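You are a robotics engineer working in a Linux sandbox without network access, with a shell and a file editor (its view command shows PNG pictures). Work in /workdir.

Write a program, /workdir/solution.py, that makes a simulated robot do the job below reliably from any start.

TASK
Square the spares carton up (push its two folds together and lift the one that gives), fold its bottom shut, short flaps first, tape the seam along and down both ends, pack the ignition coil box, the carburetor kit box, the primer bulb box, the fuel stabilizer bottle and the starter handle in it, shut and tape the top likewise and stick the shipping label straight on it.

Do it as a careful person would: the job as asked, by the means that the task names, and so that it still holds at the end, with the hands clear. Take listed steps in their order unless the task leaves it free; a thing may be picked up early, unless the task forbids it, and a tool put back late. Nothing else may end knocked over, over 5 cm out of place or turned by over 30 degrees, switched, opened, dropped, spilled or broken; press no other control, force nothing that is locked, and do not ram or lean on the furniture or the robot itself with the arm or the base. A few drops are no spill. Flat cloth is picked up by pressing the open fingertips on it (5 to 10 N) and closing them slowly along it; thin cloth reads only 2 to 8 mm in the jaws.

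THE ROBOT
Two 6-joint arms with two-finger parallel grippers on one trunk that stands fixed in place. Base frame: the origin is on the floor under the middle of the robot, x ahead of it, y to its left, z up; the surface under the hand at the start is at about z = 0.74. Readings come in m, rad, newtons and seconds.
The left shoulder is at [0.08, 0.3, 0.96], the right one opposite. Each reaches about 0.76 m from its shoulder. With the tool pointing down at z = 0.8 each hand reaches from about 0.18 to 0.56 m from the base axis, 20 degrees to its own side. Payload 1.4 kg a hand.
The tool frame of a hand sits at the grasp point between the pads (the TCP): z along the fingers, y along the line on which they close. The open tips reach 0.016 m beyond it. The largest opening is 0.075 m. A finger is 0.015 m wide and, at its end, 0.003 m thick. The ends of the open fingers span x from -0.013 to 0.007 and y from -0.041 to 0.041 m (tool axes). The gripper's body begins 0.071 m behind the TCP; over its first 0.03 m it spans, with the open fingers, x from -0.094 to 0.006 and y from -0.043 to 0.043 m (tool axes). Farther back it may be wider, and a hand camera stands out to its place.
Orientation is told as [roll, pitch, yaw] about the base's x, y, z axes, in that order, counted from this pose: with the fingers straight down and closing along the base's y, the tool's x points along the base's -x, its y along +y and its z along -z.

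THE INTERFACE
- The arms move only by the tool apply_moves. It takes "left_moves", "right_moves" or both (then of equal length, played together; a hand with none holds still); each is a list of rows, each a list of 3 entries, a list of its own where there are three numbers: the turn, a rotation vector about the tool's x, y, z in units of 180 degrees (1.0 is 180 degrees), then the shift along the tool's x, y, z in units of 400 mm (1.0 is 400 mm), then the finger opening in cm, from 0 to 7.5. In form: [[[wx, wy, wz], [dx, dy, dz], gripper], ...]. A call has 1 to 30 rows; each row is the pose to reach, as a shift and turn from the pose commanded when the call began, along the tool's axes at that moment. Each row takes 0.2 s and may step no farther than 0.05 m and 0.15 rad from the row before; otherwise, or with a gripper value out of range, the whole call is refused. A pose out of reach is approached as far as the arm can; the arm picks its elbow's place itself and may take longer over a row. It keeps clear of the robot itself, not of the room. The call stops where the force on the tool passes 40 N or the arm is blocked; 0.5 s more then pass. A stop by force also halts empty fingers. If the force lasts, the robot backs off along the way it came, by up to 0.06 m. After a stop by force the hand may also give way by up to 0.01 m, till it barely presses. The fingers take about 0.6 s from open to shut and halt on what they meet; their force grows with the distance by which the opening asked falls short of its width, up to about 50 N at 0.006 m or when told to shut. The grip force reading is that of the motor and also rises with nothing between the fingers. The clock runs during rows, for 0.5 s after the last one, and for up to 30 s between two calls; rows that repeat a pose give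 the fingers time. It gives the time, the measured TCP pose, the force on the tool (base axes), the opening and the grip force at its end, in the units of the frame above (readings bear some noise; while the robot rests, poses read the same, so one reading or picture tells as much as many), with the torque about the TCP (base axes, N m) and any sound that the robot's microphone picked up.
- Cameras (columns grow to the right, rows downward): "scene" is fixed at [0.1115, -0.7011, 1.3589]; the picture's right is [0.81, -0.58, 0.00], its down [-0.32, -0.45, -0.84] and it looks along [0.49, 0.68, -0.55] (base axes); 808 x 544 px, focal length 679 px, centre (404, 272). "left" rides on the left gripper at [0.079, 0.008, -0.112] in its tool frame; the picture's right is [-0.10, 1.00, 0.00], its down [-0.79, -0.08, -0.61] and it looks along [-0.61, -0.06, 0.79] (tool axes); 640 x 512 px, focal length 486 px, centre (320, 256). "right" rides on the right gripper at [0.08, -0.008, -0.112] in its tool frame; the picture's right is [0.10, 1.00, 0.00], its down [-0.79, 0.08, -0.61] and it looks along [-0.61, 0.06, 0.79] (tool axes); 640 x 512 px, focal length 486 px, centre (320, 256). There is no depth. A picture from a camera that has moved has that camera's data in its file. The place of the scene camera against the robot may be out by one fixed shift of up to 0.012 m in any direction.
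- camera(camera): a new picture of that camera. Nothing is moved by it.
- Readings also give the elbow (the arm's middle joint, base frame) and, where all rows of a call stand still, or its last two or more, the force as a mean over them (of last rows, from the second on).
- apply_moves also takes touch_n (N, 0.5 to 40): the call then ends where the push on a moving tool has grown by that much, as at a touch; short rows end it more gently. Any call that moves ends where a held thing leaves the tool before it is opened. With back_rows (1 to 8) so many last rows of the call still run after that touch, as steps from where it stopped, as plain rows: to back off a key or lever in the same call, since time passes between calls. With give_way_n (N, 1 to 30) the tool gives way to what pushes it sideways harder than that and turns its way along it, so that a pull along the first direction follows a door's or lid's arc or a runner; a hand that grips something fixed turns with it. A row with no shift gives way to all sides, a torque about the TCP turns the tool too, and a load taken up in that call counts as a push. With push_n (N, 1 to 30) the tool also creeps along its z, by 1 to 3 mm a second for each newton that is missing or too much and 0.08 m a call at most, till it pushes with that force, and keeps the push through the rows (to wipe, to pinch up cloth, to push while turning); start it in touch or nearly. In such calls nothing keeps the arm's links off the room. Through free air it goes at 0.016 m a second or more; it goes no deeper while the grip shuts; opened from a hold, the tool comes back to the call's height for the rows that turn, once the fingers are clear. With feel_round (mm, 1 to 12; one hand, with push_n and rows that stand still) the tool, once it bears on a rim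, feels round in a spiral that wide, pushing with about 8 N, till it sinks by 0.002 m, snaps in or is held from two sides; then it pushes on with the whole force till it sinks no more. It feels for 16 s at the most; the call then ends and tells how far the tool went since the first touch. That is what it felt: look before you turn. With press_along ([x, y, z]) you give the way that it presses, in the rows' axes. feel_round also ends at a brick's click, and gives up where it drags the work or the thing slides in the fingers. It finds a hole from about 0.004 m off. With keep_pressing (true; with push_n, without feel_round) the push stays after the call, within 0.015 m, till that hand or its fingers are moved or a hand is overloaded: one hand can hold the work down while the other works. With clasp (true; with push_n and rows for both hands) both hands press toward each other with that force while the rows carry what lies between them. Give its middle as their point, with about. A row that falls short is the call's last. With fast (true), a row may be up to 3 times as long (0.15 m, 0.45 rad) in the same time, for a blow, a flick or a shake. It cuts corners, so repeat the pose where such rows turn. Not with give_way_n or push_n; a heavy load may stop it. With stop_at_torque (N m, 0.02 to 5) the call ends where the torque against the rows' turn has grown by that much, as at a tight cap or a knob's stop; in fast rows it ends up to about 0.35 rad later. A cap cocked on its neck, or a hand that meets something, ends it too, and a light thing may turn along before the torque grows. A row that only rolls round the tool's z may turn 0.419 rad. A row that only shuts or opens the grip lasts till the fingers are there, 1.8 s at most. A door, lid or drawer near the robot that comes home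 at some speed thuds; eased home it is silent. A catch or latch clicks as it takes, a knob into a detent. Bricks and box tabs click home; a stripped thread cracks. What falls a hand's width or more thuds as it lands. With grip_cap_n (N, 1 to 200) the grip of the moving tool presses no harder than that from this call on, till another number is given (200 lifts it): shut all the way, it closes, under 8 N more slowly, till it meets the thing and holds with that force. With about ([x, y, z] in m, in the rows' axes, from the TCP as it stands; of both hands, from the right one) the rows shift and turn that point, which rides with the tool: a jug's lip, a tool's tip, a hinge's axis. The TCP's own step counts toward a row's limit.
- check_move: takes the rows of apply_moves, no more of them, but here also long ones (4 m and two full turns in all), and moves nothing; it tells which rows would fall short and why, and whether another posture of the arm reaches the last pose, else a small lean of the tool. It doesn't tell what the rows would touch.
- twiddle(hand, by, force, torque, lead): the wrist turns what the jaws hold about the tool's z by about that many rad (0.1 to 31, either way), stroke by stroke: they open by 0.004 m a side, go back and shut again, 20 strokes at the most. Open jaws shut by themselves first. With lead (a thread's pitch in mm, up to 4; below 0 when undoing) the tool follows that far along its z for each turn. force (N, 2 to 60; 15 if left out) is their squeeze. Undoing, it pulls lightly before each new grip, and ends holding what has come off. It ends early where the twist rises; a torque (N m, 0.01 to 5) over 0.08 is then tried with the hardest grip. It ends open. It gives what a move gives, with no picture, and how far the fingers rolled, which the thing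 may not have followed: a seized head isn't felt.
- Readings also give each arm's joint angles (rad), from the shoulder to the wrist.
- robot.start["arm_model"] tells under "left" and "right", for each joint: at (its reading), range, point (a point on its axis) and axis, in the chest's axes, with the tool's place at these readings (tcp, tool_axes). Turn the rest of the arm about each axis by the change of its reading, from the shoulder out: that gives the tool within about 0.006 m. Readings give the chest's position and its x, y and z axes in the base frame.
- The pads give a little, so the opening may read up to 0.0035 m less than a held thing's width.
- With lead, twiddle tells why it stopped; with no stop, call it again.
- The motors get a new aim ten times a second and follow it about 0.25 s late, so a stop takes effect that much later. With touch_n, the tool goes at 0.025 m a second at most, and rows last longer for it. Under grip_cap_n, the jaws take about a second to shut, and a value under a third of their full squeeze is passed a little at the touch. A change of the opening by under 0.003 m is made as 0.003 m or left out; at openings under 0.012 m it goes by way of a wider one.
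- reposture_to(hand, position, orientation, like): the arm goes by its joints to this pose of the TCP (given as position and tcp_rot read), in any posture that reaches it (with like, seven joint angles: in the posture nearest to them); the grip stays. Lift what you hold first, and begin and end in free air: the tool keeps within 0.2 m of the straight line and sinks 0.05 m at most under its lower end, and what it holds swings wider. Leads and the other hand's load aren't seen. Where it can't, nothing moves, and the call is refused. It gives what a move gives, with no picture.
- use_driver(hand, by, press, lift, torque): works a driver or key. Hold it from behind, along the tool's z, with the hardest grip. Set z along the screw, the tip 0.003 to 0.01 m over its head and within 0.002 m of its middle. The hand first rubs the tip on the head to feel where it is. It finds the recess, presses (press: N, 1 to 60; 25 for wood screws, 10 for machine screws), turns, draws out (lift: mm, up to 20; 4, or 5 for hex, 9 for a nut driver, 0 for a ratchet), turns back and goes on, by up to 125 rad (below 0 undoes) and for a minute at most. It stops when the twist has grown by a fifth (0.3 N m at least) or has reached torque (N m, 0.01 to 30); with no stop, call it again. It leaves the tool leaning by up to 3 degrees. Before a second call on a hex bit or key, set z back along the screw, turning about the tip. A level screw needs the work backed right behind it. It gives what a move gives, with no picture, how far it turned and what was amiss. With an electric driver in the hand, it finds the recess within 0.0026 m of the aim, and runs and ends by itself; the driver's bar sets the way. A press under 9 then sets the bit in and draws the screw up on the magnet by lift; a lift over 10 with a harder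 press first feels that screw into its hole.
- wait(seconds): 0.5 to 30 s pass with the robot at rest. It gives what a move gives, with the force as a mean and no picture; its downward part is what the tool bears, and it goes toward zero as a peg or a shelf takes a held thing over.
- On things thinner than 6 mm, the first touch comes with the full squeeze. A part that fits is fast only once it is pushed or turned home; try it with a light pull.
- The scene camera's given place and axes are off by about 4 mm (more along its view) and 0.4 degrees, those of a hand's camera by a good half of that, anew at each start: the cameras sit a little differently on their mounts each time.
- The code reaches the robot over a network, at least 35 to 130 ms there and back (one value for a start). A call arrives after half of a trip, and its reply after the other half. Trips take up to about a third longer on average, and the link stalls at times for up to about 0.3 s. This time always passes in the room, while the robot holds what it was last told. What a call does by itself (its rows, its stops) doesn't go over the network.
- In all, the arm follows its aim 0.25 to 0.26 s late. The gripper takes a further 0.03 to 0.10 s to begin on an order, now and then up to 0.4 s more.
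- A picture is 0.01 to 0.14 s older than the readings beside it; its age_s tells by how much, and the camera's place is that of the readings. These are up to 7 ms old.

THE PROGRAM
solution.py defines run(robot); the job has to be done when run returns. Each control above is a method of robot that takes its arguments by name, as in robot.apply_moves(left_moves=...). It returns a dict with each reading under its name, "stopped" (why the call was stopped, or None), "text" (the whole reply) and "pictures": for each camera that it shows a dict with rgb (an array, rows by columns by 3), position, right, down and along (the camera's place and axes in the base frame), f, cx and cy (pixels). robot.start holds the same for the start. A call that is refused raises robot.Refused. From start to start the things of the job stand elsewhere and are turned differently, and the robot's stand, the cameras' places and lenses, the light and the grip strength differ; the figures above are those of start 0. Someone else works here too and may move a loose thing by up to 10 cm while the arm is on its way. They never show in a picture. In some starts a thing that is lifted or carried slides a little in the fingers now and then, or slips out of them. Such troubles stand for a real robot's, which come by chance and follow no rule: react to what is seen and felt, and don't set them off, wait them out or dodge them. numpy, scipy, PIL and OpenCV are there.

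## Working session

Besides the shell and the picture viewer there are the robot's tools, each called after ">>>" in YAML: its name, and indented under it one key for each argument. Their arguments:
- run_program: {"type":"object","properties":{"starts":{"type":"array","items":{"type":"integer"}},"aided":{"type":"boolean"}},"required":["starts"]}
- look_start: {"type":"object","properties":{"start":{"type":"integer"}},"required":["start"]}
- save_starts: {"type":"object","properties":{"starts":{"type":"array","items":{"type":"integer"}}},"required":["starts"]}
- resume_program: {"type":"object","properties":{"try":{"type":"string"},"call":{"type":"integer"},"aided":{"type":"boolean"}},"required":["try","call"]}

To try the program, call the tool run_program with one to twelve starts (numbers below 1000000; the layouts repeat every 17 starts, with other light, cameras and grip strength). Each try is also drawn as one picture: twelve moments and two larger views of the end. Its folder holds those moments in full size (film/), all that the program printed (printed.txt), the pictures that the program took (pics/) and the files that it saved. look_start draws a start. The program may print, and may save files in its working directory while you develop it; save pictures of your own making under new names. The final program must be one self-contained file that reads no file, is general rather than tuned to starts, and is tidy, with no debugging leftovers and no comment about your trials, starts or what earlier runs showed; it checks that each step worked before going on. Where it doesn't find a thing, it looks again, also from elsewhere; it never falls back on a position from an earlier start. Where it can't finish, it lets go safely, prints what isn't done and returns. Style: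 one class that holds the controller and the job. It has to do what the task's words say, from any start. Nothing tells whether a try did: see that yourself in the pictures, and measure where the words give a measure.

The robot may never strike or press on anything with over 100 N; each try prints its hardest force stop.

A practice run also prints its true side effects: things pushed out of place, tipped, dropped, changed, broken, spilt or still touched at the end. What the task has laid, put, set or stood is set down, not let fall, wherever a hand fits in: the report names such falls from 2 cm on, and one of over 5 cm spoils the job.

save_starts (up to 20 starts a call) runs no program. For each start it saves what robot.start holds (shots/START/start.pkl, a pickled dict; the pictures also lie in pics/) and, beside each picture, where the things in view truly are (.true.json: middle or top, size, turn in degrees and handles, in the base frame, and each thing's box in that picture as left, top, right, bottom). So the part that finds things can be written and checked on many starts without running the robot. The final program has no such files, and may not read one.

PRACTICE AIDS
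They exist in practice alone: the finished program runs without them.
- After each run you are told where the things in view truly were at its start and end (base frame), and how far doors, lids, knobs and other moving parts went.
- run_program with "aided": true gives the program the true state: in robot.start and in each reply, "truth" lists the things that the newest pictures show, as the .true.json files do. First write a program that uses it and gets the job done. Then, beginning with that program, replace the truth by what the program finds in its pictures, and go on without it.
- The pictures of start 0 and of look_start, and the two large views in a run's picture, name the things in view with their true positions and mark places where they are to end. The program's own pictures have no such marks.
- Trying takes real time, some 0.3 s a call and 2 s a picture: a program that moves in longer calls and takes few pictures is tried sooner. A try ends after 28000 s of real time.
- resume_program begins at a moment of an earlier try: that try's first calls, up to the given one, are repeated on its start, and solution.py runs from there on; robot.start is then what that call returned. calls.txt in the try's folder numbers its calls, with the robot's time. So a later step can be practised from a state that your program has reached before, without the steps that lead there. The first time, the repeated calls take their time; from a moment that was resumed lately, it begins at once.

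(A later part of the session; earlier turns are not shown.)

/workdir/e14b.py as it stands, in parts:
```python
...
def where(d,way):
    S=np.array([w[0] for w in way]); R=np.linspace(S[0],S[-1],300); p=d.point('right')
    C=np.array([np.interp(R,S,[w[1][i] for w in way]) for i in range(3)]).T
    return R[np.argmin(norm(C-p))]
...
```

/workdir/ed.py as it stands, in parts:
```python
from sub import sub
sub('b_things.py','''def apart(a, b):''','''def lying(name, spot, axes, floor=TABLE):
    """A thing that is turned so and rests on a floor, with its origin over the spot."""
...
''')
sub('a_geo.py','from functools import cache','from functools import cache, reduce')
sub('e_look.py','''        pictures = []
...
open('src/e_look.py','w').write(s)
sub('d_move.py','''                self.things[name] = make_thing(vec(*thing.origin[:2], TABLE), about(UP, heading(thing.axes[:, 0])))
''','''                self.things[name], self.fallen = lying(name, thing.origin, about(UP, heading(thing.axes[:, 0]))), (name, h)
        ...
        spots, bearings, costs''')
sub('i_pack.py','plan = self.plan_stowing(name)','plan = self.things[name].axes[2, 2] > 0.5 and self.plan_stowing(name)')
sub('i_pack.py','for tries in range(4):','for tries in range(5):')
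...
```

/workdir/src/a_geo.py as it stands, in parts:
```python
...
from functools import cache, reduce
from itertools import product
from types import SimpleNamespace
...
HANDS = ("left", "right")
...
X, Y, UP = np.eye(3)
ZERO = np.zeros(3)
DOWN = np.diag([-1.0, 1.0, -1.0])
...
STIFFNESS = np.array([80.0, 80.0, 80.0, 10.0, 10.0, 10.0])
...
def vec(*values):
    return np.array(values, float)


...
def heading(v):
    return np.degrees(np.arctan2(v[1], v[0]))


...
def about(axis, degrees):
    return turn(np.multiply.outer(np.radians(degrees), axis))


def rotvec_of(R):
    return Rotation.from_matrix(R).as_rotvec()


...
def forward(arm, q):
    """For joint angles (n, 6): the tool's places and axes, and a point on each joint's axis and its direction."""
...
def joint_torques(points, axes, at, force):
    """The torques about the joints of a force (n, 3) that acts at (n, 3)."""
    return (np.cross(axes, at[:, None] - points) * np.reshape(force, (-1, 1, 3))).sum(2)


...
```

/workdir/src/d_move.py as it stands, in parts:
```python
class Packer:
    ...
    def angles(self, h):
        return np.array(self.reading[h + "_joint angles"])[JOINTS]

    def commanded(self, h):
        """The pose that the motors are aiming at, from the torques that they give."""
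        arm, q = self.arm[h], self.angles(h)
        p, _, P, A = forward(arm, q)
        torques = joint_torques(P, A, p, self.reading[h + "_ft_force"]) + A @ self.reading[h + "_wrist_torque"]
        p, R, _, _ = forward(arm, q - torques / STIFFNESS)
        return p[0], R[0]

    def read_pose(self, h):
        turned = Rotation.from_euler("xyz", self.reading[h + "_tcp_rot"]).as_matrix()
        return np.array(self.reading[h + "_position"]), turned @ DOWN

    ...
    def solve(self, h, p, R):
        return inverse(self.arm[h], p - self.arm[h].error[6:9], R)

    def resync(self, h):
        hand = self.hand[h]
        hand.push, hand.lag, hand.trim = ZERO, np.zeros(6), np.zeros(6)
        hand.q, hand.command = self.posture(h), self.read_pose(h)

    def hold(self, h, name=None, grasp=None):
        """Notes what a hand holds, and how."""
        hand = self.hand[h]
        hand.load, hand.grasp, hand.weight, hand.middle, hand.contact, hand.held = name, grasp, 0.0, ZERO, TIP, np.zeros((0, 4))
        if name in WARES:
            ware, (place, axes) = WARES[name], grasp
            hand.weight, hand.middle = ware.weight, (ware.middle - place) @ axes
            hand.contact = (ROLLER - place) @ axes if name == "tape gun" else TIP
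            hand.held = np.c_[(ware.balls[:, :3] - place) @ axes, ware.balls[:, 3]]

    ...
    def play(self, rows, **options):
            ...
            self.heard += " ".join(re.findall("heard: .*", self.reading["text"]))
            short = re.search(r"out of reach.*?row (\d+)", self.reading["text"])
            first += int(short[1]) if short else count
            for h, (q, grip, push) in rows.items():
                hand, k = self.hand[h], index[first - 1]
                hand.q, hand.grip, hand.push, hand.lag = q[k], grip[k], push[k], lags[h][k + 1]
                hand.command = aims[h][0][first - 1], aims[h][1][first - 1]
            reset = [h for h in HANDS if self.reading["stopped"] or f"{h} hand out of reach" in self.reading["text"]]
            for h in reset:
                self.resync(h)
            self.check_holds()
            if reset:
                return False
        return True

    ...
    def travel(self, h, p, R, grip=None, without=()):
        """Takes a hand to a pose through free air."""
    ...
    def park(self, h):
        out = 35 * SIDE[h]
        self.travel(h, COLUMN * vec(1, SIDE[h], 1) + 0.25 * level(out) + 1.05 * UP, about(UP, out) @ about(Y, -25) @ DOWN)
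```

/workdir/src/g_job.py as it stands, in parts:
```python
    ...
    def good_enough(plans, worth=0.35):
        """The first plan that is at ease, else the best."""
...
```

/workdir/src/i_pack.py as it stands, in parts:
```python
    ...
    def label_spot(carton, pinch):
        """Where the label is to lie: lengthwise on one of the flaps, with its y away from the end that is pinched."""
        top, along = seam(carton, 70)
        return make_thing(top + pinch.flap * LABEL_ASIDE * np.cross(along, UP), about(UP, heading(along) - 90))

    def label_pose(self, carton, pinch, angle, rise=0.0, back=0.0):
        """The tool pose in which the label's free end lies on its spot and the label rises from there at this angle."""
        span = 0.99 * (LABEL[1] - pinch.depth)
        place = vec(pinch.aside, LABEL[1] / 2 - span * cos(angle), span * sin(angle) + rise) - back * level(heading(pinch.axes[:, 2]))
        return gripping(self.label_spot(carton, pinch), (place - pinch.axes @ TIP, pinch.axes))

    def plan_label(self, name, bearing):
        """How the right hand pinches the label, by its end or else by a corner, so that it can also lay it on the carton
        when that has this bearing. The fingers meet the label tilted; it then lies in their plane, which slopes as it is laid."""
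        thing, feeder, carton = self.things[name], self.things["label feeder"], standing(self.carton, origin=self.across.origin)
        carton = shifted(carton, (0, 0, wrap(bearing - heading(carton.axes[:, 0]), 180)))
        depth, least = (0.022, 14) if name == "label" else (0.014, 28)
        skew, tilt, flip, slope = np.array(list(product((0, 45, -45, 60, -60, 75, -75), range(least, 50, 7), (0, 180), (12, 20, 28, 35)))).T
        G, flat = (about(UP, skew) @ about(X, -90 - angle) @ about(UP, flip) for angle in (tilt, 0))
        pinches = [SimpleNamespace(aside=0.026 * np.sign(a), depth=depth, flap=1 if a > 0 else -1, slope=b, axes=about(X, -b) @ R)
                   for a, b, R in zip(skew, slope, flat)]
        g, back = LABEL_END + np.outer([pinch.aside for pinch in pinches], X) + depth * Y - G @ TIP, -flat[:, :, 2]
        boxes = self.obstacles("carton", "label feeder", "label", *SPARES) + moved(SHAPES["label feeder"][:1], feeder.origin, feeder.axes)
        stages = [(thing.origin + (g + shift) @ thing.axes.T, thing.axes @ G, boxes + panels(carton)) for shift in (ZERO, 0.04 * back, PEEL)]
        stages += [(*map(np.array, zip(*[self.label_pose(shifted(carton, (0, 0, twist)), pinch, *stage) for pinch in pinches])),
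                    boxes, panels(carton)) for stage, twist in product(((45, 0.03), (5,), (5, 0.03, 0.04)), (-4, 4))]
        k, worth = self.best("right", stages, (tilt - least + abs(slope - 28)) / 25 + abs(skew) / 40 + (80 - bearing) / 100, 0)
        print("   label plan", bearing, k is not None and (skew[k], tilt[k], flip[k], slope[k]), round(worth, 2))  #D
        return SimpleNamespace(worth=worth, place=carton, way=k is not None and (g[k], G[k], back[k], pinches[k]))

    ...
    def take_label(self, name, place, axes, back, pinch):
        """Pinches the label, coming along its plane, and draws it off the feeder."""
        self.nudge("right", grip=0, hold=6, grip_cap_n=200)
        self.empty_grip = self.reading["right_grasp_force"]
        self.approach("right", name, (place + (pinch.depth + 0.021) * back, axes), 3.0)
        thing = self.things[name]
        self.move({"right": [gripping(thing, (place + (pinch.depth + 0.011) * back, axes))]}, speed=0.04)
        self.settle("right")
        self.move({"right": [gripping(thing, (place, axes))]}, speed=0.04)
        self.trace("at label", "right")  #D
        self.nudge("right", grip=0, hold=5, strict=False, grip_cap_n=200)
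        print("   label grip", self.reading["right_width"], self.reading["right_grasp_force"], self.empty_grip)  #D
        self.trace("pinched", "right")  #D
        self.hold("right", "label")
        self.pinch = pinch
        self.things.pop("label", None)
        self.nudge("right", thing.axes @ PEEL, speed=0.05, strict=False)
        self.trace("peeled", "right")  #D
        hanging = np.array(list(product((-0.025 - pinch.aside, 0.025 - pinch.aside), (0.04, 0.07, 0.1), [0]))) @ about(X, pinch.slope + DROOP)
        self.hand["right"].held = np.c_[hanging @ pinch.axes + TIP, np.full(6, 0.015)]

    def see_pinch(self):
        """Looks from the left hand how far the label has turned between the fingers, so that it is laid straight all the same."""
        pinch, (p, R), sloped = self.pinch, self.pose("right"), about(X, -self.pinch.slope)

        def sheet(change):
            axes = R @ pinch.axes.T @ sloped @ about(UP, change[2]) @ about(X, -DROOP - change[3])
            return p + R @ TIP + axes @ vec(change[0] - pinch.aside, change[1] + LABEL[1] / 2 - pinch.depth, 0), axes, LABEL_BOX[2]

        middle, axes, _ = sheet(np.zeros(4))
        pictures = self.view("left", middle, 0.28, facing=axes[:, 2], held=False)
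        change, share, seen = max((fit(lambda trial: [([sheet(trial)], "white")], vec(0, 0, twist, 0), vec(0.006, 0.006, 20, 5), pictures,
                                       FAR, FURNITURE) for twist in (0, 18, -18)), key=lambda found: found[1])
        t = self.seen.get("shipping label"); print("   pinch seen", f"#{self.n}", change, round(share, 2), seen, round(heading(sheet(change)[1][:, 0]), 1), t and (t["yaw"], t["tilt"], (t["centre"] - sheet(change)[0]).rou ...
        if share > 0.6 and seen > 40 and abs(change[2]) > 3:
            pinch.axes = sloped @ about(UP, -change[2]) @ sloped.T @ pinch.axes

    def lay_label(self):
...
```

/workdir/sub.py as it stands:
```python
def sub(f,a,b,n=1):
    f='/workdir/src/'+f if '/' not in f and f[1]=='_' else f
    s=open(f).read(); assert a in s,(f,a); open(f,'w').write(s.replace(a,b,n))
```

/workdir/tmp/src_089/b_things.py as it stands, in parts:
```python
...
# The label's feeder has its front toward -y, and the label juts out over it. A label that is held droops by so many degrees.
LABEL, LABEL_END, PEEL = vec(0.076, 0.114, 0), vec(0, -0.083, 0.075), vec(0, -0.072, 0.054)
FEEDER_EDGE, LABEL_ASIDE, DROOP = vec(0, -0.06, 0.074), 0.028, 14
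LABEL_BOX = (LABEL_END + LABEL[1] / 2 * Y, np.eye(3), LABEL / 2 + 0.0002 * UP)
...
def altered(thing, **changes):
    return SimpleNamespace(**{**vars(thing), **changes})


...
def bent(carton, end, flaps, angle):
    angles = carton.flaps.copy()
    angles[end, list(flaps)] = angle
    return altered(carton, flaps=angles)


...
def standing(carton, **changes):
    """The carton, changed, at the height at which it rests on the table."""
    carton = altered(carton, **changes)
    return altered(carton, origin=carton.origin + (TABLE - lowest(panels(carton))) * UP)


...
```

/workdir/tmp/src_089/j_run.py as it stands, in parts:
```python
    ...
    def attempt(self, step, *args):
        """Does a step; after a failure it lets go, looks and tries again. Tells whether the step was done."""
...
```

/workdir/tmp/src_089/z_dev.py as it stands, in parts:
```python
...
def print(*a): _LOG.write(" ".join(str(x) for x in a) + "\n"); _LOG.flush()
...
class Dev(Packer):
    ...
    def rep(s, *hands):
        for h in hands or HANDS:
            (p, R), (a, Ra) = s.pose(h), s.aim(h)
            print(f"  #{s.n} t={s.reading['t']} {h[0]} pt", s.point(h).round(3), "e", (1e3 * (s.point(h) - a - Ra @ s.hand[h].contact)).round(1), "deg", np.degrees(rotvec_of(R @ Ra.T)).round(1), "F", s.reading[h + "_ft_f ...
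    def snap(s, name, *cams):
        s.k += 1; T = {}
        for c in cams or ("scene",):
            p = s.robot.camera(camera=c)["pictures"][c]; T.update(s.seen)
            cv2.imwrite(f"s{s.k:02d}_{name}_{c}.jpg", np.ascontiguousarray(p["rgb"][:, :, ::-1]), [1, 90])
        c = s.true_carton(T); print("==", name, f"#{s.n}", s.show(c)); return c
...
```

View /workdir/v/a.png

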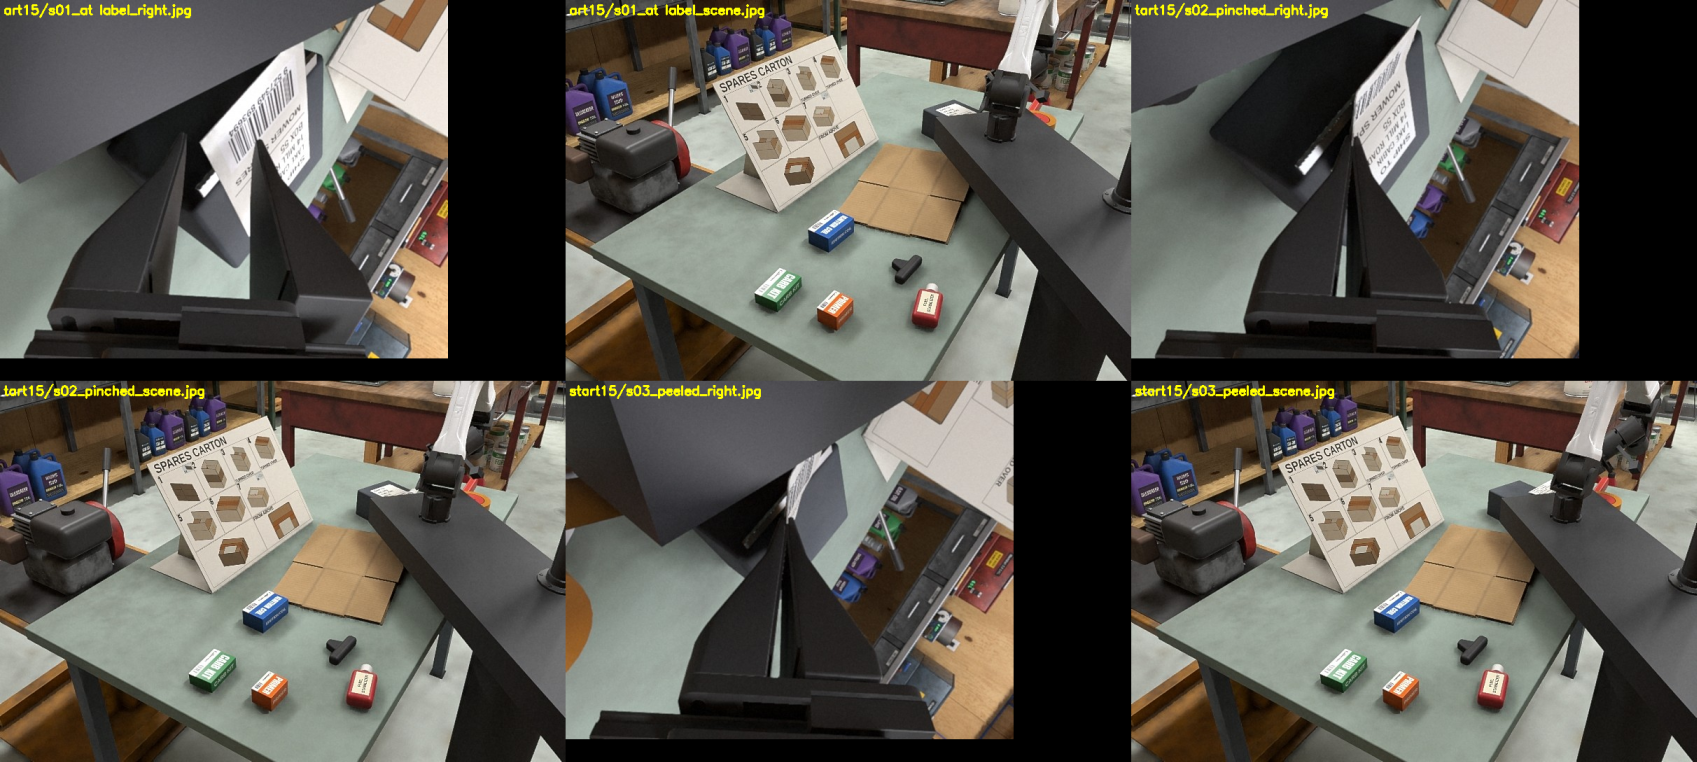

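```bash
cd /workdir && python3 - <<'E'
from sub import sub
sub('i_pack.py', '''        pinches = [SimpleNamespace(aside=0.026 * np.sign(a), depth=depth, flap=1 if a > 0 else -1, slope=b, axes=about(X, -b) @ R)
                   for a, b, R in zip(skew, slope, flat)]
''', '''        peel = np.where(skew[:, None] == 0, PEEL, CORNER_PEEL)
        pinches = [SimpleNamespace(aside=0.026 * np.sign(a), depth=depth, flap=1 if a > 0 else -1, slope=b, axes=about(X, -b) @ R, peel=c)
                   for a, b, c, R in zip(skew, slope, peel, flat)]
''')
sub('i_pack.py', 'for shift in (ZERO, 0.04 * back, PEEL)]', 'for shift in (ZERO, 0.04 * back, peel)]')
sub('i_pack.py', 'thing.axes @ PEEL, speed', 'thing.axes @ pinch.peel, speed')
sub('b_things.py', 'LABEL, LABEL_END, PEEL = vec(0.076, 0.114, 0), vec(0, -0.083, 0.075), vec(0, -0.072, 0.054)\n', 'LABEL, LABEL_END = vec(0.076, 0.114, 0), vec(0, -0.083, 0.075)\nPEEL, CORNER_PEEL = vec(0, -0.072, 0.054), vec(0, -0.025, 0.075)\n')
E
cat > e42.py <<'E'
def run(robot):
    d = Dev(robot)
    def show(tag, h):
        (pb, Rb), (pr, Rr) = d.hand[h].command, d.read_pose(h)
        print("   cmd", tag, h, "read-belief", (1e3 * (pr - pb)).round(1), np.degrees(rotvec_of(Rr @ Rb.T)).round(1), d.reading[h + "_ft_force"], d.reading["t"])
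    try:
        d.attempt(d.begin)
        d.carton = standing(bent(bent(d.across, 0, range(4), 90), 1, range(4), 90))
        plan = d.good_enough((d.plan_label("label feeder", bearing) for bearing in range(80, 19, -10)), 0.7)
        d.carton = plan.place
        d.park("left"); d.take_label("label feeder", *plan.way)
        for h in HANDS:
            show("before", h)
            try:
                r = d.reading
                d.reading = d.robot.reposture_to(hand=h, position=r[h + "_position"], orientation=r[h + "_tcp_rot"], like=r[h + "_joint angles"])
                print(d.reading["text"][:300].replace("\n", " | "))
                d.hand[h].command = np.array(r[h + "_position"]), Rotation.from_euler("xyz", r[h + "_tcp_rot"]).as_matrix() @ DOWN
                show("after", h)
            except robot.Refused as e: print("refused", e)
        for k in range(1):
            d.travel("right", *d.label_pose(d.carton, d.pinch, d.pinch.slope + DROOP, 0.03)); d.rep()
            d.see_pinch(); d.snap("held", "left"); d.rep(); print("   spot", heading(d.label_spot(d.carton, d.pinch).axes[:, 0]))
    except Exception: print(traceback.format_exc()[-900:])
E
./b2.sh e42.py
```

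```text
(no output)
```

>>> run_program:
  starts: [15,32,49,66]
  aided: true

```text
start 15: the program ran to its end; ended at 267 s after 125 calls; force stops 0; side effects: spares label is still touched; picture: runs/093_start15/film.png
truly, at the start (base frame, m): spares carton middle [0.301, -0.247, 0.742], turned -125.0 degrees; ignition coil box middle [0.477, -0.168, 0.758], turned 41.0 degrees; spares carton inside top [0.266, -0.223, 0.818], turned -125.0 degrees; carburetor kit box middle [0.6, -0.028, 0.752], turned 48.0 degrees; primer bulb box middle [0.513, 0.047, 0.756], turned 43.0 degrees; fuel stabilizer bottle middle [0.357, 0.067, 0.753], turned -119.0 degrees; starter handle middle [0.368, -0.039, 0.75], turned 42.0 degrees; shipping label middle [0.053, -0.526, 0.815], turned -157.0 degrees; spares carton back top flap middle [0.287, -0.419, 0.751], turned to 0.0 degrees (shut 90.0, open 0.0); spares carton back wall middle [0.216, -0.37, 0.751], turned to 178.0 degrees (shut 90.0, open 0.0); spares carton front top flap middle [0.372, -0.296, 0.742], turned to 0.0 degrees (shut 90.0, open 0.0); spares carton back bottom flap middle [0.145, -0.321, 0.751], turned to 0.0 degrees (shut 90.0, open 0.0); spares carton left top flap middle [0.386, -0.269, 0.748], turned to 0.0 degrees (shut 90.0, open 0.0); spares carton left wall middle [0.318, -0.222, 0.748], turned to 2.0 degrees (shut 90.0, open 0.0); leaflet middle [0.486, -0.49, 0.873], turned -137.0 degrees; spares carton front bottom flap middle [0.23, -0.198, 0.742], turned to 0.0 degrees (shut 90.0, open 0.0)
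truly, at the end (base frame, m): spares carton middle [0.301, -0.247, 0.742], turned -125.0 degrees; ignition coil box middle [0.477, -0.168, 0.758], turned 41.0 degrees; spares carton inside top [0.266, -0.223, 0.818], turned -125.0 degrees; carburetor kit box middle [0.6, -0.028, 0.752], turned 48.0 degrees; primer bulb box middle [0.513, 0.047, 0.756], turned 43.0 degrees; fuel stabilizer bottle middle [0.357, 0.067, 0.753], turned -119.0 degrees; starter handle middle [0.368, -0.039, 0.75], turned 42.0 degrees; shipping label middle [0.409, -0.014, 0.908], turned -50.0 degrees; spares carton left wall middle [0.318, -0.222, 0.748], turned to 2.0 degrees (shut 90.0, open 0.0); spares carton left bottom flap middle [0.25, -0.175, 0.748], turned to 0.0 degrees (shut 90.0, open 0.0); spares carton left top flap middle [0.386, -0.269, 0.748], turned to 0.0 degrees (shut 90.0, open 0.0); spares carton front bottom flap middle [0.23, -0.198, 0.742], turned to 0.0 degrees (shut 90.0, open 0.0); spares carton front top flap middle [0.372, -0.296, 0.742], turned to 0.0 degrees (shut 90.0, open 0.0); spares carton back wall middle [0.216, -0.37, 0.751], turned to 178.0 degrees (shut 90.0, open 0.0); spares carton back bottom flap middle [0.145, -0.321, 0.751], turned to 0.0 degrees (shut 90.0, open 0.0); spares carton back top flap middle [0.287, -0.419, 0.751], turned to 0.0 degrees (shut 90.0, open 0.0)
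truly, parts that move: spares carton back top flap turns from 90 (shut) to 0 (open) degrees: 0 at the start, 0 to 0 on the way, 0 at the end; spares carton back wall turns from 90 (shut) to 0 (open) degrees: 178 at the start, 178 to 178 on the way, 178 at the end; spares carton front top flap turns from 90 (shut) to 0 (open) degrees: 0 at the start, 0 to 0 on the way, 0 at the end; spares carton back bottom flap turns from 90 (shut) to 0 (open) degrees: 0 at the start, 0 to 0 on the way, 0 at the end; spares carton left top flap turns from 90 (shut) to 0 (open) degrees: 0 at the start, 0 to 0 on the way, 0 at the end; spares carton left wall turns from 90 (shut) to 0 (open) degrees: 2 at the start, 2 to 2 on the way, 2 at the end; spares carton front bottom flap turns from 90 (shut) to 0 (open) degrees: 0 at the start, 0 to 0 on the way, 0 at the end; spares carton right wall turns from 90 (shut) to 0 (open) degrees: 2 at the start, 2 to 2 on the way, 2 at the end

start 32: the program ran to its end; ended at 293 s after 128 calls; force stops 0; side effects: spares label is still touched; picture: runs/093_start32/film.png
truly, at the start (base frame, m): spares carton middle [0.301, -0.247, 0.742], turned -125.0 degrees; ignition coil box middle [0.477, -0.168, 0.758], turned 41.0 degrees; spares carton inside top [0.266, -0.223, 0.818], turned -125.0 degrees; carburetor kit box middle [0.6, -0.028, 0.752], turned 48.0 degrees; primer bulb box middle [0.513, 0.047, 0.756], turned 43.0 degrees; fuel stabilizer bottle middle [0.357, 0.067, 0.753], turned -119.0 degrees; starter handle middle [0.368, -0.039, 0.75], turned 42.0 degrees; shipping label middle [0.053, -0.526, 0.815], turned -157.0 degrees; spares carton back wall middle [0.216, -0.37, 0.751], turned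 to 178.0 degrees (shut 90.0, open 0.0); spares carton back top flap middle [0.287, -0.419, 0.751], turned to 0.0 degrees (shut 90.0, open 0.0); spares carton front top flap middle [0.372, -0.296, 0.742], turned to 0.0 degrees (shut 90.0, open 0.0); spares carton left wall middle [0.318, -0.222, 0.748], turned to 2.0 degrees (shut 90.0, open 0.0); spares carton back bottom flap middle [0.145, -0.321, 0.751], turned to 0.0 degrees (shut 90.0, open 0.0); spares carton left top flap middle [0.386, -0.269, 0.748], turned to 0.0 degrees (shut 90.0, open 0.0); spares carton front bottom flap middle [0.23, -0.198, 0.742], turned to 0.0 degrees (shut 90.0, open 0.0); spares carton left bottom flap middle [0.25, -0.175, 0.748], turned to 0.0 degrees (shut 90.0, open 0.0)
truly, at the end (base frame, m): ignition coil box middle [0.477, -0.168, 0.758], turned 41.0 degrees; carburetor kit box middle [0.6, -0.028, 0.752], turned 48.0 degrees; primer bulb box middle [0.513, 0.047, 0.756], turned 43.0 degrees; fuel stabilizer bottle middle [0.357, 0.067, 0.753], turned -119.0 degrees; starter handle middle [0.368, -0.039, 0.75], turned 42.0 degrees; shipping label middle [0.411, -0.017, 0.911], turned -49.0 degrees; spares carton left wall middle [0.318, -0.222, 0.748], turned to 2.0 degrees (shut 90.0, open 0.0); spares carton left bottom flap middle [0.25, -0.175, 0.748], turned to 0.0 degrees (shut 90.0, open 0.0); spares carton left top flap middle [0.386, -0.269, 0.748], turned to 0.0 degrees (shut 90.0, open 0.0); spares carton front bottom flap middle [0.23, -0.198, 0.742], turned to 0.0 degrees (shut 90.0, open 0.0); spares carton front top flap middle [0.372, -0.296, 0.742], turned to 0.0 degrees (shut 90.0, open 0.0); spares carton back wall middle [0.216, -0.37, 0.751], turned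 to 178.0 degrees (shut 90.0, open 0.0); spares carton back bottom flap middle [0.145, -0.321, 0.751], turned to 0.0 degrees (shut 90.0, open 0.0); spares carton back top flap middle [0.287, -0.419, 0.751], turned to 0.0 degrees (shut 90.0, open 0.0); leaflet middle [0.486, -0.49, 0.873], turned -137.0 degrees
truly, parts that move: spares carton back wall turns from 90 (shut) to 0 (open) degrees: 178 at the start, 178 to 178 on the way, 178 at the end; spares carton back top flap turns from 90 (shut) to 0 (open) degrees: 0 at the start, 0 to 0 on the way, 0 at the end; spares carton front top flap turns from 90 (shut) to 0 (open) degrees: 0 at the start, 0 to 0 on the way, 0 at the end; spares carton left wall turns from 90 (shut) to 0 (open) degrees: 2 at the start, 2 to 2 on the way, 2 at the end; spares carton back bottom flap turns from 90 (shut) to 0 (open) degrees: 0 at the start, 0 to 0 on the way, 0 at the end; spares carton left top flap turns from 90 (shut) to 0 (open) degrees: 0 at the start, 0 to 0 on the way, 0 at the end; spares carton front bottom flap turns from 90 (shut) to 0 (open) degrees: 0 at the start, 0 to 0 on the way, 0 at the end; spares carton left bottom flap turns from 90 (shut) to 0 (open) degrees: 0 at the start, 0 to 0 on the way, 0 at the end

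start 49: the program ran to its end; ended at 256 s after 123 calls; force stops 0; side effects: spares label is still touched; picture: runs/093_start49/film.png
truly, at the start (base frame, m): spares carton middle [0.301, -0.247, 0.742], turned -125.0 degrees; ignition coil box middle [0.477, -0.168, 0.758], turned 41.0 degrees; spares carton inside top [0.266, -0.223, 0.818], turned -125.0 degrees; carburetor kit box middle [0.6, -0.028, 0.752], turned 48.0 degrees; primer bulb box middle [0.513, 0.047, 0.756], turned 43.0 degrees; fuel stabilizer bottle middle [0.357, 0.067, 0.753], turned -119.0 degrees; starter handle middle [0.368, -0.039, 0.75], turned 42.0 degrees; shipping label middle [0.053, -0.526, 0.815], turned -157.0 degrees; spares carton back wall middle [0.216, -0.37, 0.751], turned to 178.0 degrees (shut 90.0, open 0.0); spares carton back top flap middle [0.287, -0.419, 0.751], turned to 0.0 degrees (shut 90.0, open 0.0); spares carton left wall middle [0.318, -0.222, 0.748], turned to 2.0 degrees (shut 90.0, open 0.0); spares carton front top flap middle [0.372, -0.296, 0.742], turned to 0.0 degrees (shut 90.0, open 0.0); spares carton back bottom flap middle [0.145, -0.321, 0.751], turned to 0.0 degrees (shut 90.0, open 0.0); spares carton left top flap middle [0.386, -0.269, 0.748], turned to 0.0 degrees (shut 90.0, open 0.0); spares carton front bottom flap middle [0.23, -0.198, 0.742], turned to 0.0 degrees (shut 90.0, open 0.0); spares carton left bottom flap middle [0.25, -0.175, 0.748], turned to 0.0 degrees (shut 90.0, open 0.0)
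truly, at the end (base frame, m): spares carton middle [0.301, -0.247, 0.742], turned -125.0 degrees; ignition coil box middle [0.477, -0.168, 0.758], turned 41.0 degrees; spares carton inside top [0.266, -0.223, 0.818], turned -125.0 degrees; carburetor kit box middle [0.6, -0.028, 0.752], turned 48.0 degrees; primer bulb box middle [0.513, 0.047, 0.756], turned 43.0 degrees; fuel stabilizer bottle middle [0.357, 0.067, 0.753], turned -119.0 degrees; starter handle middle [0.368, -0.039, 0.75], turned 42.0 degrees; shipping label middle [0.415, -0.023, 0.91], turned -54.0 degrees; spares carton left wall middle [0.318, -0.222, 0.748], turned to 2.0 degrees (shut 90.0, open 0.0); spares carton left bottom flap middle [0.25, -0.175, 0.748], turned to 0.0 degrees (shut 90.0, open 0.0); spares carton left top flap middle [0.386, -0.269, 0.748], turned to 0.0 degrees (shut 90.0, open 0.0); spares carton front bottom flap middle [0.23, -0.198, 0.742], turned to 0.0 degrees (shut 90.0, open 0.0); spares carton front top flap middle [0.372, -0.296, 0.742], turned to 0.0 degrees (shut 90.0, open 0.0); spares carton back wall middle [0.216, -0.37, 0.751], turned to 178.0 degrees (shut 90.0, open 0.0); spares carton back bottom flap middle [0.145, -0.321, 0.751], turned to 0.0 degrees (shut 90.0, open 0.0); spares carton back top flap middle [0.287, -0.419, 0.751], turned to 0.0 degrees (shut 90.0, open 0.0)
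truly, parts that move: spares carton back wall turns from 90 (shut) to 0 (open) degrees: 178 at the start, 178 to 178 on the way, 178 at the end; spares carton back top flap turns from 90 (shut) to 0 (open) degrees: 0 at the start, 0 to 0 on the way, 0 at the end; spares carton left wall turns from 90 (shut) to 0 (open) degrees: 2 at the start, 2 to 2 on the way, 2 at the end; spares carton front top flap turns from 90 (shut) to 0 (open) degrees: 0 at the start, 0 to 0 on the way, 0 at the end; spares carton back bottom flap turns from 90 (shut) to 0 (open) degrees: 0 at the start, 0 to 0 on the way, 0 at the end; spares carton left top flap turns from 90 (shut) to 0 (open) degrees: 0 at the start, 0 to 0 on the way, 0 at the end; spares carton front bottom flap turns from 90 (shut) to 0 (open) degrees: 0 at the start, 0 to 0 on the way, 0 at the end; spares carton left bottom flap turns from 90 (shut) to 0 (open) degrees: 0 at the start, 0 to 0 on the way, 0 at the end

start 66: the program ran to its end; ended at 255 s after 123 calls; force stops 0; side effects: spares label is still touched; picture: runs/093_start66/film.png
truly, at the start (base frame, m): spares carton middle [0.301, -0.247, 0.742], turned -125.0 degrees; ignition coil box middle [0.477, -0.168, 0.758], turned 41.0 degrees; spares carton inside top [0.266, -0.223, 0.818], turned -125.0 degrees; carburetor kit box middle [0.6, -0.028, 0.752], turned 48.0 degrees; primer bulb box middle [0.513, 0.047, 0.756], turned 43.0 degrees; fuel stabilizer bottle middle [0.357, 0.067, 0.753], turned -119.0 degrees; starter handle middle [0.368, -0.039, 0.75], turned 42.0 degrees; shipping label middle [0.053, -0.526, 0.815], turned -157.0 degrees; spares carton back wall middle [0.216, -0.37, 0.751], turned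 to 178.0 degrees (shut 90.0, open 0.0); spares carton left wall middle [0.318, -0.222, 0.748], turned to 2.0 degrees (shut 90.0, open 0.0); spares carton back top flap middle [0.287, -0.419, 0.751], turned to 0.0 degrees (shut 90.0, open 0.0); spares carton front top flap middle [0.372, -0.296, 0.742], turned to 0.0 degrees (shut 90.0, open 0.0); spares carton left top flap middle [0.386, -0.269, 0.748], turned to 0.0 degrees (shut 90.0, open 0.0); spares carton back bottom flap middle [0.145, -0.321, 0.751], turned to 0.0 degrees (shut 90.0, open 0.0); spares carton front bottom flap middle [0.23, -0.198, 0.742], turned to 0.0 degrees (shut 90.0, open 0.0); spares carton left bottom flap middle [0.25, -0.175, 0.748], turned to 0.0 degrees (shut 90.0, open 0.0)
truly, at the end (base frame, m): ignition coil box middle [0.477, -0.168, 0.758], turned 41.0 degrees; carburetor kit box middle [0.6, -0.028, 0.752], turned 48.0 degrees; primer bulb box middle [0.513, 0.047, 0.756], turned 43.0 degrees; fuel stabilizer bottle middle [0.357, 0.067, 0.753], turned -119.0 degrees; starter handle middle [0.368, -0.039, 0.75], turned 42.0 degrees; shipping label middle [0.417, -0.006, 0.914], turned -32.0 degrees; spares carton left wall middle [0.318, -0.222, 0.748], turned to 2.0 degrees (shut 90.0, open 0.0); spares carton left bottom flap middle [0.25, -0.175, 0.748], turned to 0.0 degrees (shut 90.0, open 0.0); spares carton left top flap middle [0.386, -0.269, 0.748], turned to 0.0 degrees (shut 90.0, open 0.0); spares carton front bottom flap middle [0.23, -0.198, 0.742], turned to 0.0 degrees (shut 90.0, open 0.0); spares carton front top flap middle [0.372, -0.296, 0.742], turned to 0.0 degrees (shut 90.0, open 0.0); spares carton back wall middle [0.216, -0.37, 0.751], turned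 to 178.0 degrees (shut 90.0, open 0.0); spares carton back bottom flap middle [0.145, -0.321, 0.751], turned to 0.0 degrees (shut 90.0, open 0.0); spares carton back top flap middle [0.287, -0.419, 0.751], turned to 0.0 degrees (shut 90.0, open 0.0); leaflet middle [0.486, -0.49, 0.873], turned -137.0 degrees
truly, parts that move: spares carton back wall turns from 90 (shut) to 0 (open) degrees: 178 at the start, 178 to 178 on the way, 178 at the end; spares carton left wall turns from 90 (shut) to 0 (open) degrees: 2 at the start, 2 to 2 on the way, 2 at the end; spares carton back top flap turns from 90 (shut) to 0 (open) degrees: 0 at the start, 0 to 0 on the way, 0 at the end; spares carton front top flap turns from 90 (shut) to 0 (open) degrees: 0 at the start, 0 to 0 on the way, 0 at the end; spares carton left top flap turns from 90 (shut) to 0 (open) degrees: 0 at the start, 0 to 0 on the way, 0 at the end; spares carton back bottom flap turns from 90 (shut) to 0 (open) degrees: 0 at the start, 0 to 0 on the way, 0 at the end; spares carton front bottom flap turns from 90 (shut) to 0 (open) degrees: 0 at the start, 0 to 0 on the way, 0 at the end; spares carton left bottom flap turns from 90 (shut) to 0 (open) degrees: 0 at the start, 0 to 0 on the way, 0 at the end
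```

```bash
cd /workdir && for s in 15 32 49 66; do echo "= $s"; sed -n '/label plan 20/,$p' runs/093_start$s/log.txt | grep -v " l pt\|^== \|approach" | cut -c1-190| sed 's/np.int64//g'; done
```

```text
= 15
   label plan 20 ((60), (35), (180), (28)) -1.94
   find label f #103 4 6 mm 0.3 deg 0.93 169
  #111 t=244.8 r pt [ 0.009 -0.492  0.816] e [-6.1 -1.7  1.3] deg [-1.1  0.4  0.1] F [-1.6, -0.5, -0.4] w 0.0299 0.1
   label grip 0.0 48.9 34.2
  #114 t=247.1 r pt [ 0.012 -0.495  0.83 ] e [-3.  -4.4 15. ] deg [-1.4 -0.8 -1.1] F [-4.0, -0.4, 7.1] w 0.0 48.9
  #117 t=249.6 r pt [-0.002 -0.472  0.89 ] e [-7.5 -4.6  0.3] deg [-1.3  0.8 -0.2] F [-0.6, -0.1, -1.3] w 0.0 48.1
   cmd before left read-belief [2.5 1.  1. ] [ 0.3 -0.3  0.2] [0.5, 0.4, 0.0] 249.6
t: 250.8 | left_position: [0.2615, 0.4423, 1.0499] | left_tcp_rot: [-0.009, -0.387, 0.677] | left_ft_force: [-0.9, 0.0, 0.9] | left_wrist_torque: [-0.01, 0.02, 0.01] | left_width: 0.0 | left
   cmd after left read-belief [0. 0. 0.] [0. 0. 0.] [-0.9, 0.0, 0.9] 250.8
   cmd before right read-belief [ 3.2 -1.7 -4.2] [ 0.8 -0.7 -0.3] [0.1, -0.7, -0.4] 250.8
t: 251.7 | left_position: [0.2615, 0.4423, 1.0499] | left_tcp_rot: [-0.009, -0.387, 0.677] | left_ft_force: [0.0, 0.8, -0.5] | left_wrist_torque: [0.02, -0.03, 0.01] | left_width: 0.0 | left
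   cmd after right read-belief [ 0.3 -0.1 -0.2] [-0.  -0.1  0.1] [-0.3, 0.1, 0.4] 251.7
  #121 t=260.4 r pt [ 0.401 -0.057  0.935] e [-1.3 -1.5 -1.2] deg [ 0.  -0.2 -0.1] F [0.3, -0.6, 0.2] w 0.0 48.9
   pinch seen #124 [-0.0039 -0.0053  4.8337 -8.6807] 0.67 49 -55.9 (-50.0, 42, array([-0.001, -0.001, -0.007]))
  #125 t=266.4 r pt [ 0.4   -0.055  0.934] e [-2.7 -0.2 -2. ] deg [-0.   0.1  0.1] F [0.2, -0.4, 0.2] w 0.0 48.3
   spot -59.99999999999999
= 32
   label plan 20 ((60), (35), (180), (28)) -1.91
   find label f #106 2 7 mm -0.3 deg 0.91 174
  #114 t=272.6 r pt [ 0.012 -0.491  0.815] e [-2.7 -1.7  0. ] deg [-0.  -0.1 -0. ] F [-0.9, -0.4, -0.3] w 0.03 0.0
   label grip 0.0 50.4 34.8
  #117 t=274.7 r pt [ 0.014 -0.494  0.829] e [-0.3 -4.7 14.3] deg [-0.2 -1.3 -1.5] F [-3.2, 0.7, 3.9] w 0.0 50.4
  #120 t=277.1 r pt [-0.001 -0.47   0.89 ] e [-5.7 -3.7  0.3] deg [-0.6  0.1 -0.4] F [-0.1, -0.4, -0.9] w 0.0 50.2
   cmd before left read-belief [-1.5  0.4  0.8] [0.4 0.2 0.7] [-0.8, 0.4, -0.5] 277.1
t: 278.0 | left_position: [0.2621, 0.4406, 1.045] | left_tcp_rot: [-0.009, -0.391, 0.686] | left_ft_force: [-0.1, 0.5, -0.5] | left_wrist_torque: [0.0, 0.01, -0.03] | left_width: 0.0 | left_
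   cmd after left read-belief [-0.4  0.3  0.1] [-0.1  0.1  0.1] [-0.1, 0.5, -0.5] 278.0
   cmd before right read-belief [ 2.6 -1.5 -3.4] [ 0.4 -0.9 -0.4] [0.3, -0.5, -0.2] 278.0
t: 278.8 | left_position: [0.2621, 0.4406, 1.045] | left_tcp_rot: [-0.009, -0.391, 0.686] | left_ft_force: [-0.5, -0.4, -0.1] | left_wrist_torque: [-0.05, 0.02, -0.01] | left_width: 0.0 | le
   cmd after right read-belief [ 0.4 -0.2 -0.1] [ 0.1 -0.1 -0.1] [0.0, 0.0, 0.5] 278.8
  #124 t=286.8 r pt [ 0.401 -0.053  0.937] e [-1.9  1.7  1.4] deg [ 0.1 -0.3  0.2] F [-1.1, 0.4, -0.1] w 0.0 50.2
   pinch seen #127 [ 0.0027 -0.0047  5.209  -7.9181] 0.57 46 -55.2 (-49.0, 41, array([-0.002, -0.002, -0.006]))
  #128 t=292.8 r pt [ 0.4   -0.053  0.937] e [-2.2  1.6  0.9] deg [ 0.  -0.1  0.1] F [0.6, 0.8, 0.1] w 0.0 49.8
   spot -59.99999999999999
= 49
   label plan 20 ((60), (35), (180), (28)) -1.94
   find label f #103 5 8 mm 0.2 deg 0.95 168
  #110 t=237.3 r pt [ 0.015 -0.488  0.814] e [-2.1 -0.1 -1. ] deg [ 0.  -0.2 -0.5] F [-1.9, -0.1, -2.0] w 0.0299 0.1
   label grip 0.0 50.1 38.4
  #113 t=239.5 r pt [ 0.018 -0.493  0.828] e [ 1.  -4.3 12.8] deg [-0.1 -1.5 -1.8] F [-3.0, -0.4, 3.7] w 0.0 50.1
  #116 t=241.9 r pt [ 0.001 -0.468  0.89 ] e [-5.9 -2.1  0.1] deg [-0.7  0.3 -1. ] F [-0.4, 0.0, -0.7] w 0.0 50.2
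   cmd before left read-belief [ 1.3 -0.8  2. ] [-0.4 -0.3 -0.1] [0.1, -0.1, -0.5] 241.9
t: 242.8 | left_position: [0.2656, 0.438, 1.0522] | left_tcp_rot: [-0.009, -0.396, 0.672] | left_ft_force: [-0.1, -0.7, -0.4] | left_wrist_torque: [0.02, -0.03, 0.01] | left_width: 0.0 | lef
   cmd after left read-belief [ 0.2 -0.3  0.1] [0. 0. 0.] [-0.1, -0.7, -0.4] 242.8
   cmd before right read-belief [ 1.4 -1.  -2.9] [ 0.5 -0.9 -0.4] [-0.4, -0.1, -0.9] 242.8
t: 243.6 | left_position: [0.2656, 0.4381, 1.0521] | left_tcp_rot: [-0.009, -0.396, 0.672] | left_ft_force: [0.3, 0.8, 0.2] | left_wrist_torque: [0.01, 0.04, 0.03] | left_width: 0.0 | left_g
   cmd after right read-belief [ 0.4 -0.2 -0.1] [0. 0. 0.] [-0.1, 0.0, 0.5] 243.6
  #119 t=249.8 r pt [ 0.401 -0.052  0.937] e [-1.7  2.7  1.1] deg [0.1 0.1 0.2] F [-1.8, 0.3, 0.5] w 0.0 50.2
   pinch seen #122 [ 0.0026 -0.005  -1.1716 -6.324 ] 0.61 49 -60.9 (-54.0, 42, array([-0.002, -0.006, -0.005]))
  #123 t=255.6 r pt [ 0.401 -0.052  0.936] e [-2.   2.6  0.3] deg [-0.1  0.2  0.1] F [0.2, -0.8, -0.1] w 0.0 50.0
   spot -59.99999999999999
= 66
   label plan 20 ((60), (35), (180), (28)) -1.92
   find label f #103 0 5 mm 0.1 deg 0.95 169
  #110 t=235.9 r pt [ 0.01  -0.493  0.815] e [-2.5 -1.7  0.4] deg [-0.5  0.5 -0.3] F [-0.8, 0.2, -0.9] w 0.0301 0.0
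   label grip 0.0 50.1 38.9
  #113 t=238.0 r pt [ 0.013 -0.496  0.829] e [ 0.7 -4.1 14.4] deg [-0.4 -2.2 -2. ] F [-3.2, 0.4, 4.2] w 0.0 50.1
  #116 t=240.3 r pt [-0.003 -0.472  0.892] e [-5.4 -3.2  2. ] deg [-1.   0.7 -0.9] F [0.2, 0.2, -0.6] w 0.0 50.1
   cmd before left read-belief [-1.6 -2.4  0.2] [-0.6  0.4 -0.4] [-0.1, 0.6, 1.5] 240.3
t: 241.2 | left_position: [0.265, 0.4366, 1.0454] | left_tcp_rot: [-0.016, -0.388, 0.674] | left_ft_force: [0.4, 0.4, -0.4] | left_wrist_torque: [0.01, 0.02, 0.04] | left_width: 0.0 | left_g
   cmd after left read-belief [0. 0. 0.] [-0.1 -0.1 -0. ] [0.4, 0.4, -0.4] 241.2
   cmd before right read-belief [ 2.5 -1.3 -3.2] [ 0.3 -1.  -0.6] [-0.2, -0.3, -0.7] 241.2
t: 242.0 | left_position: [0.265, 0.4366, 1.0454] | left_tcp_rot: [-0.016, -0.388, 0.674] | left_ft_force: [0.6, 0.2, -0.2] | left_wrist_torque: [0.0, -0.04, 0.03] | left_width: 0.0 | left_g
   cmd after right read-belief [ 0.3 -0.2 -0.1] [0. 0. 0.] [0.3, -0.3, 0.2] 242.0
  #119 t=248.8 r pt [ 0.42  -0.045  0.939] e [-0.7  2.8  3.1] deg [-0.   0.1  0.3] F [-0.5, -0.4, 0.7] w 0.0 49.8
   pinch seen #122 [ 0.0008 -0.0087  2.4637 -5.849 ] 0.95 40 -37.5 (-32.0, 42, array([ 0.   ,  0.001, -0.005]))
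  #123 t=254.7 r pt [ 0.42  -0.045  0.938] e [-1.1  2.7  2.7] deg [-0.   0.2  0.3] F [-0.1, -0.1, -0.1] w 0.0 49.8
   spot -40.0
```

```bash
cd /workdir && head -22 src/a_geo.py && python3 - <<'E'
from sub import sub
sub('d_move.py', '''    def commanded(self, h):
        """The pose that the motors are aiming at, from the torques that they give."""
        arm, q = self.arm[h], self.angles(h)
        p, _, P, A = forward(arm, q)
        torques = joint_torques(P, A, p, self.reading[h + "_ft_force"]) + A @ self.reading[h + "_wrist_torque"]
        p, R, _, _ = forward(arm, q - torques / STIFFNESS)
        return p[0], R[0]

''', '')
sub('d_move.py', '''    def hold(self, h, name=None, grasp=None):
''', '''    def aim_here(self, h):
        """Has the motors aim at the pose that the hand has; a row that falls short leaves their aim unknown."""
        with suppress(self.robot.Refused):
            self.reading = self.robot.reposture_to(hand=h, position=self.reading[h + "_position"],
                                                   orientation=self.reading[h + "_tcp_rot"], like=self.reading[h + "_joint angles"])

    def hold(self, h, name=None, grasp=None):
''')
sub('d_move.py', '''            for h in reset:
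                self.resync(h)
''', '''            for h in reset:
                self.resync(h)
                if not self.reading["stopped"]:
                    self.aim_here(h)
''')
sub('i_pack.py', '''        if share > 0.6 and seen > 40 and abs(change[2]) > 3:
            pinch.axes = sloped @ about(UP, -change[2]) @ sloped.T @ pinch.axes
''', '''        for part in (1, 0.75, 0.5, 0.25) if share > 0.5 and seen > 30 and abs(change[2]) > 3 else ():
            turned = altered(pinch, axes=sloped @ about(UP, -part * change[2]) @ sloped.T @ pinch.axes)
            if all(self.solve("right", *self.label_pose(self.carton, turned, *stage))[1][0] > 0.02 for stage in LAYING):
                self.pinch = turned
                return
''')
sub('i_pack.py', 'product(((45, 0.03), (5,), (5, 0.03, 0.04)), (-4, 4))', 'product(LAYING, (-4, 4))')
sub('b_things.py', 'PEEL, CORNER_PEEL = vec(0, -0.072, 0.054), vec(0, -0.025, 0.075)\n', 'PEEL, CORNER_PEEL = vec(0, -0.072, 0.054), vec(0, -0.025, 0.075)\nLAYING = (45, 0.03), (5,), (5, 0.03, 0.04)\n')
sub('a_geo.py', 'from itertools', 'from contextlib import suppress\nfrom itertools')
E
grep -n "def altered" -A3 src/*.py
```

```text
"""Squares a flat carton up, shuts and tapes its bottom, packs it, shuts and tapes its top and labels it."""
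import re
from collections import Counter
from functools import cache, reduce
from itertools import product
from types import SimpleNamespace

import cv2
import numpy as np
from scipy.spatial.transform import Rotation

HANDS = ("left", "right")
SIDE = {"left": 1, "right": -1}
OTHER = {"left": "right", "right": "left"}
X, Y, UP = np.eye(3)
ZERO = np.zeros(3)
DOWN = np.diag([-1.0, 1.0, -1.0])
CUBE = np.array(list(product((-1, 0, 1), repeat=3)))
TABLE = 0.74

# The arms: which of the seven readings are real joints, how stiff they are (N m / rad), the lag that
# their friction leaves (rad) and how far they give beyond what their motors read (rad / N m).
src/b_things.py:95:def altered(thing, **changes):
src/b_things.py-96-    return SimpleNamespace(**{**vars(thing), **changes})
src/b_things.py-97-
src/b_things.py-98-
```

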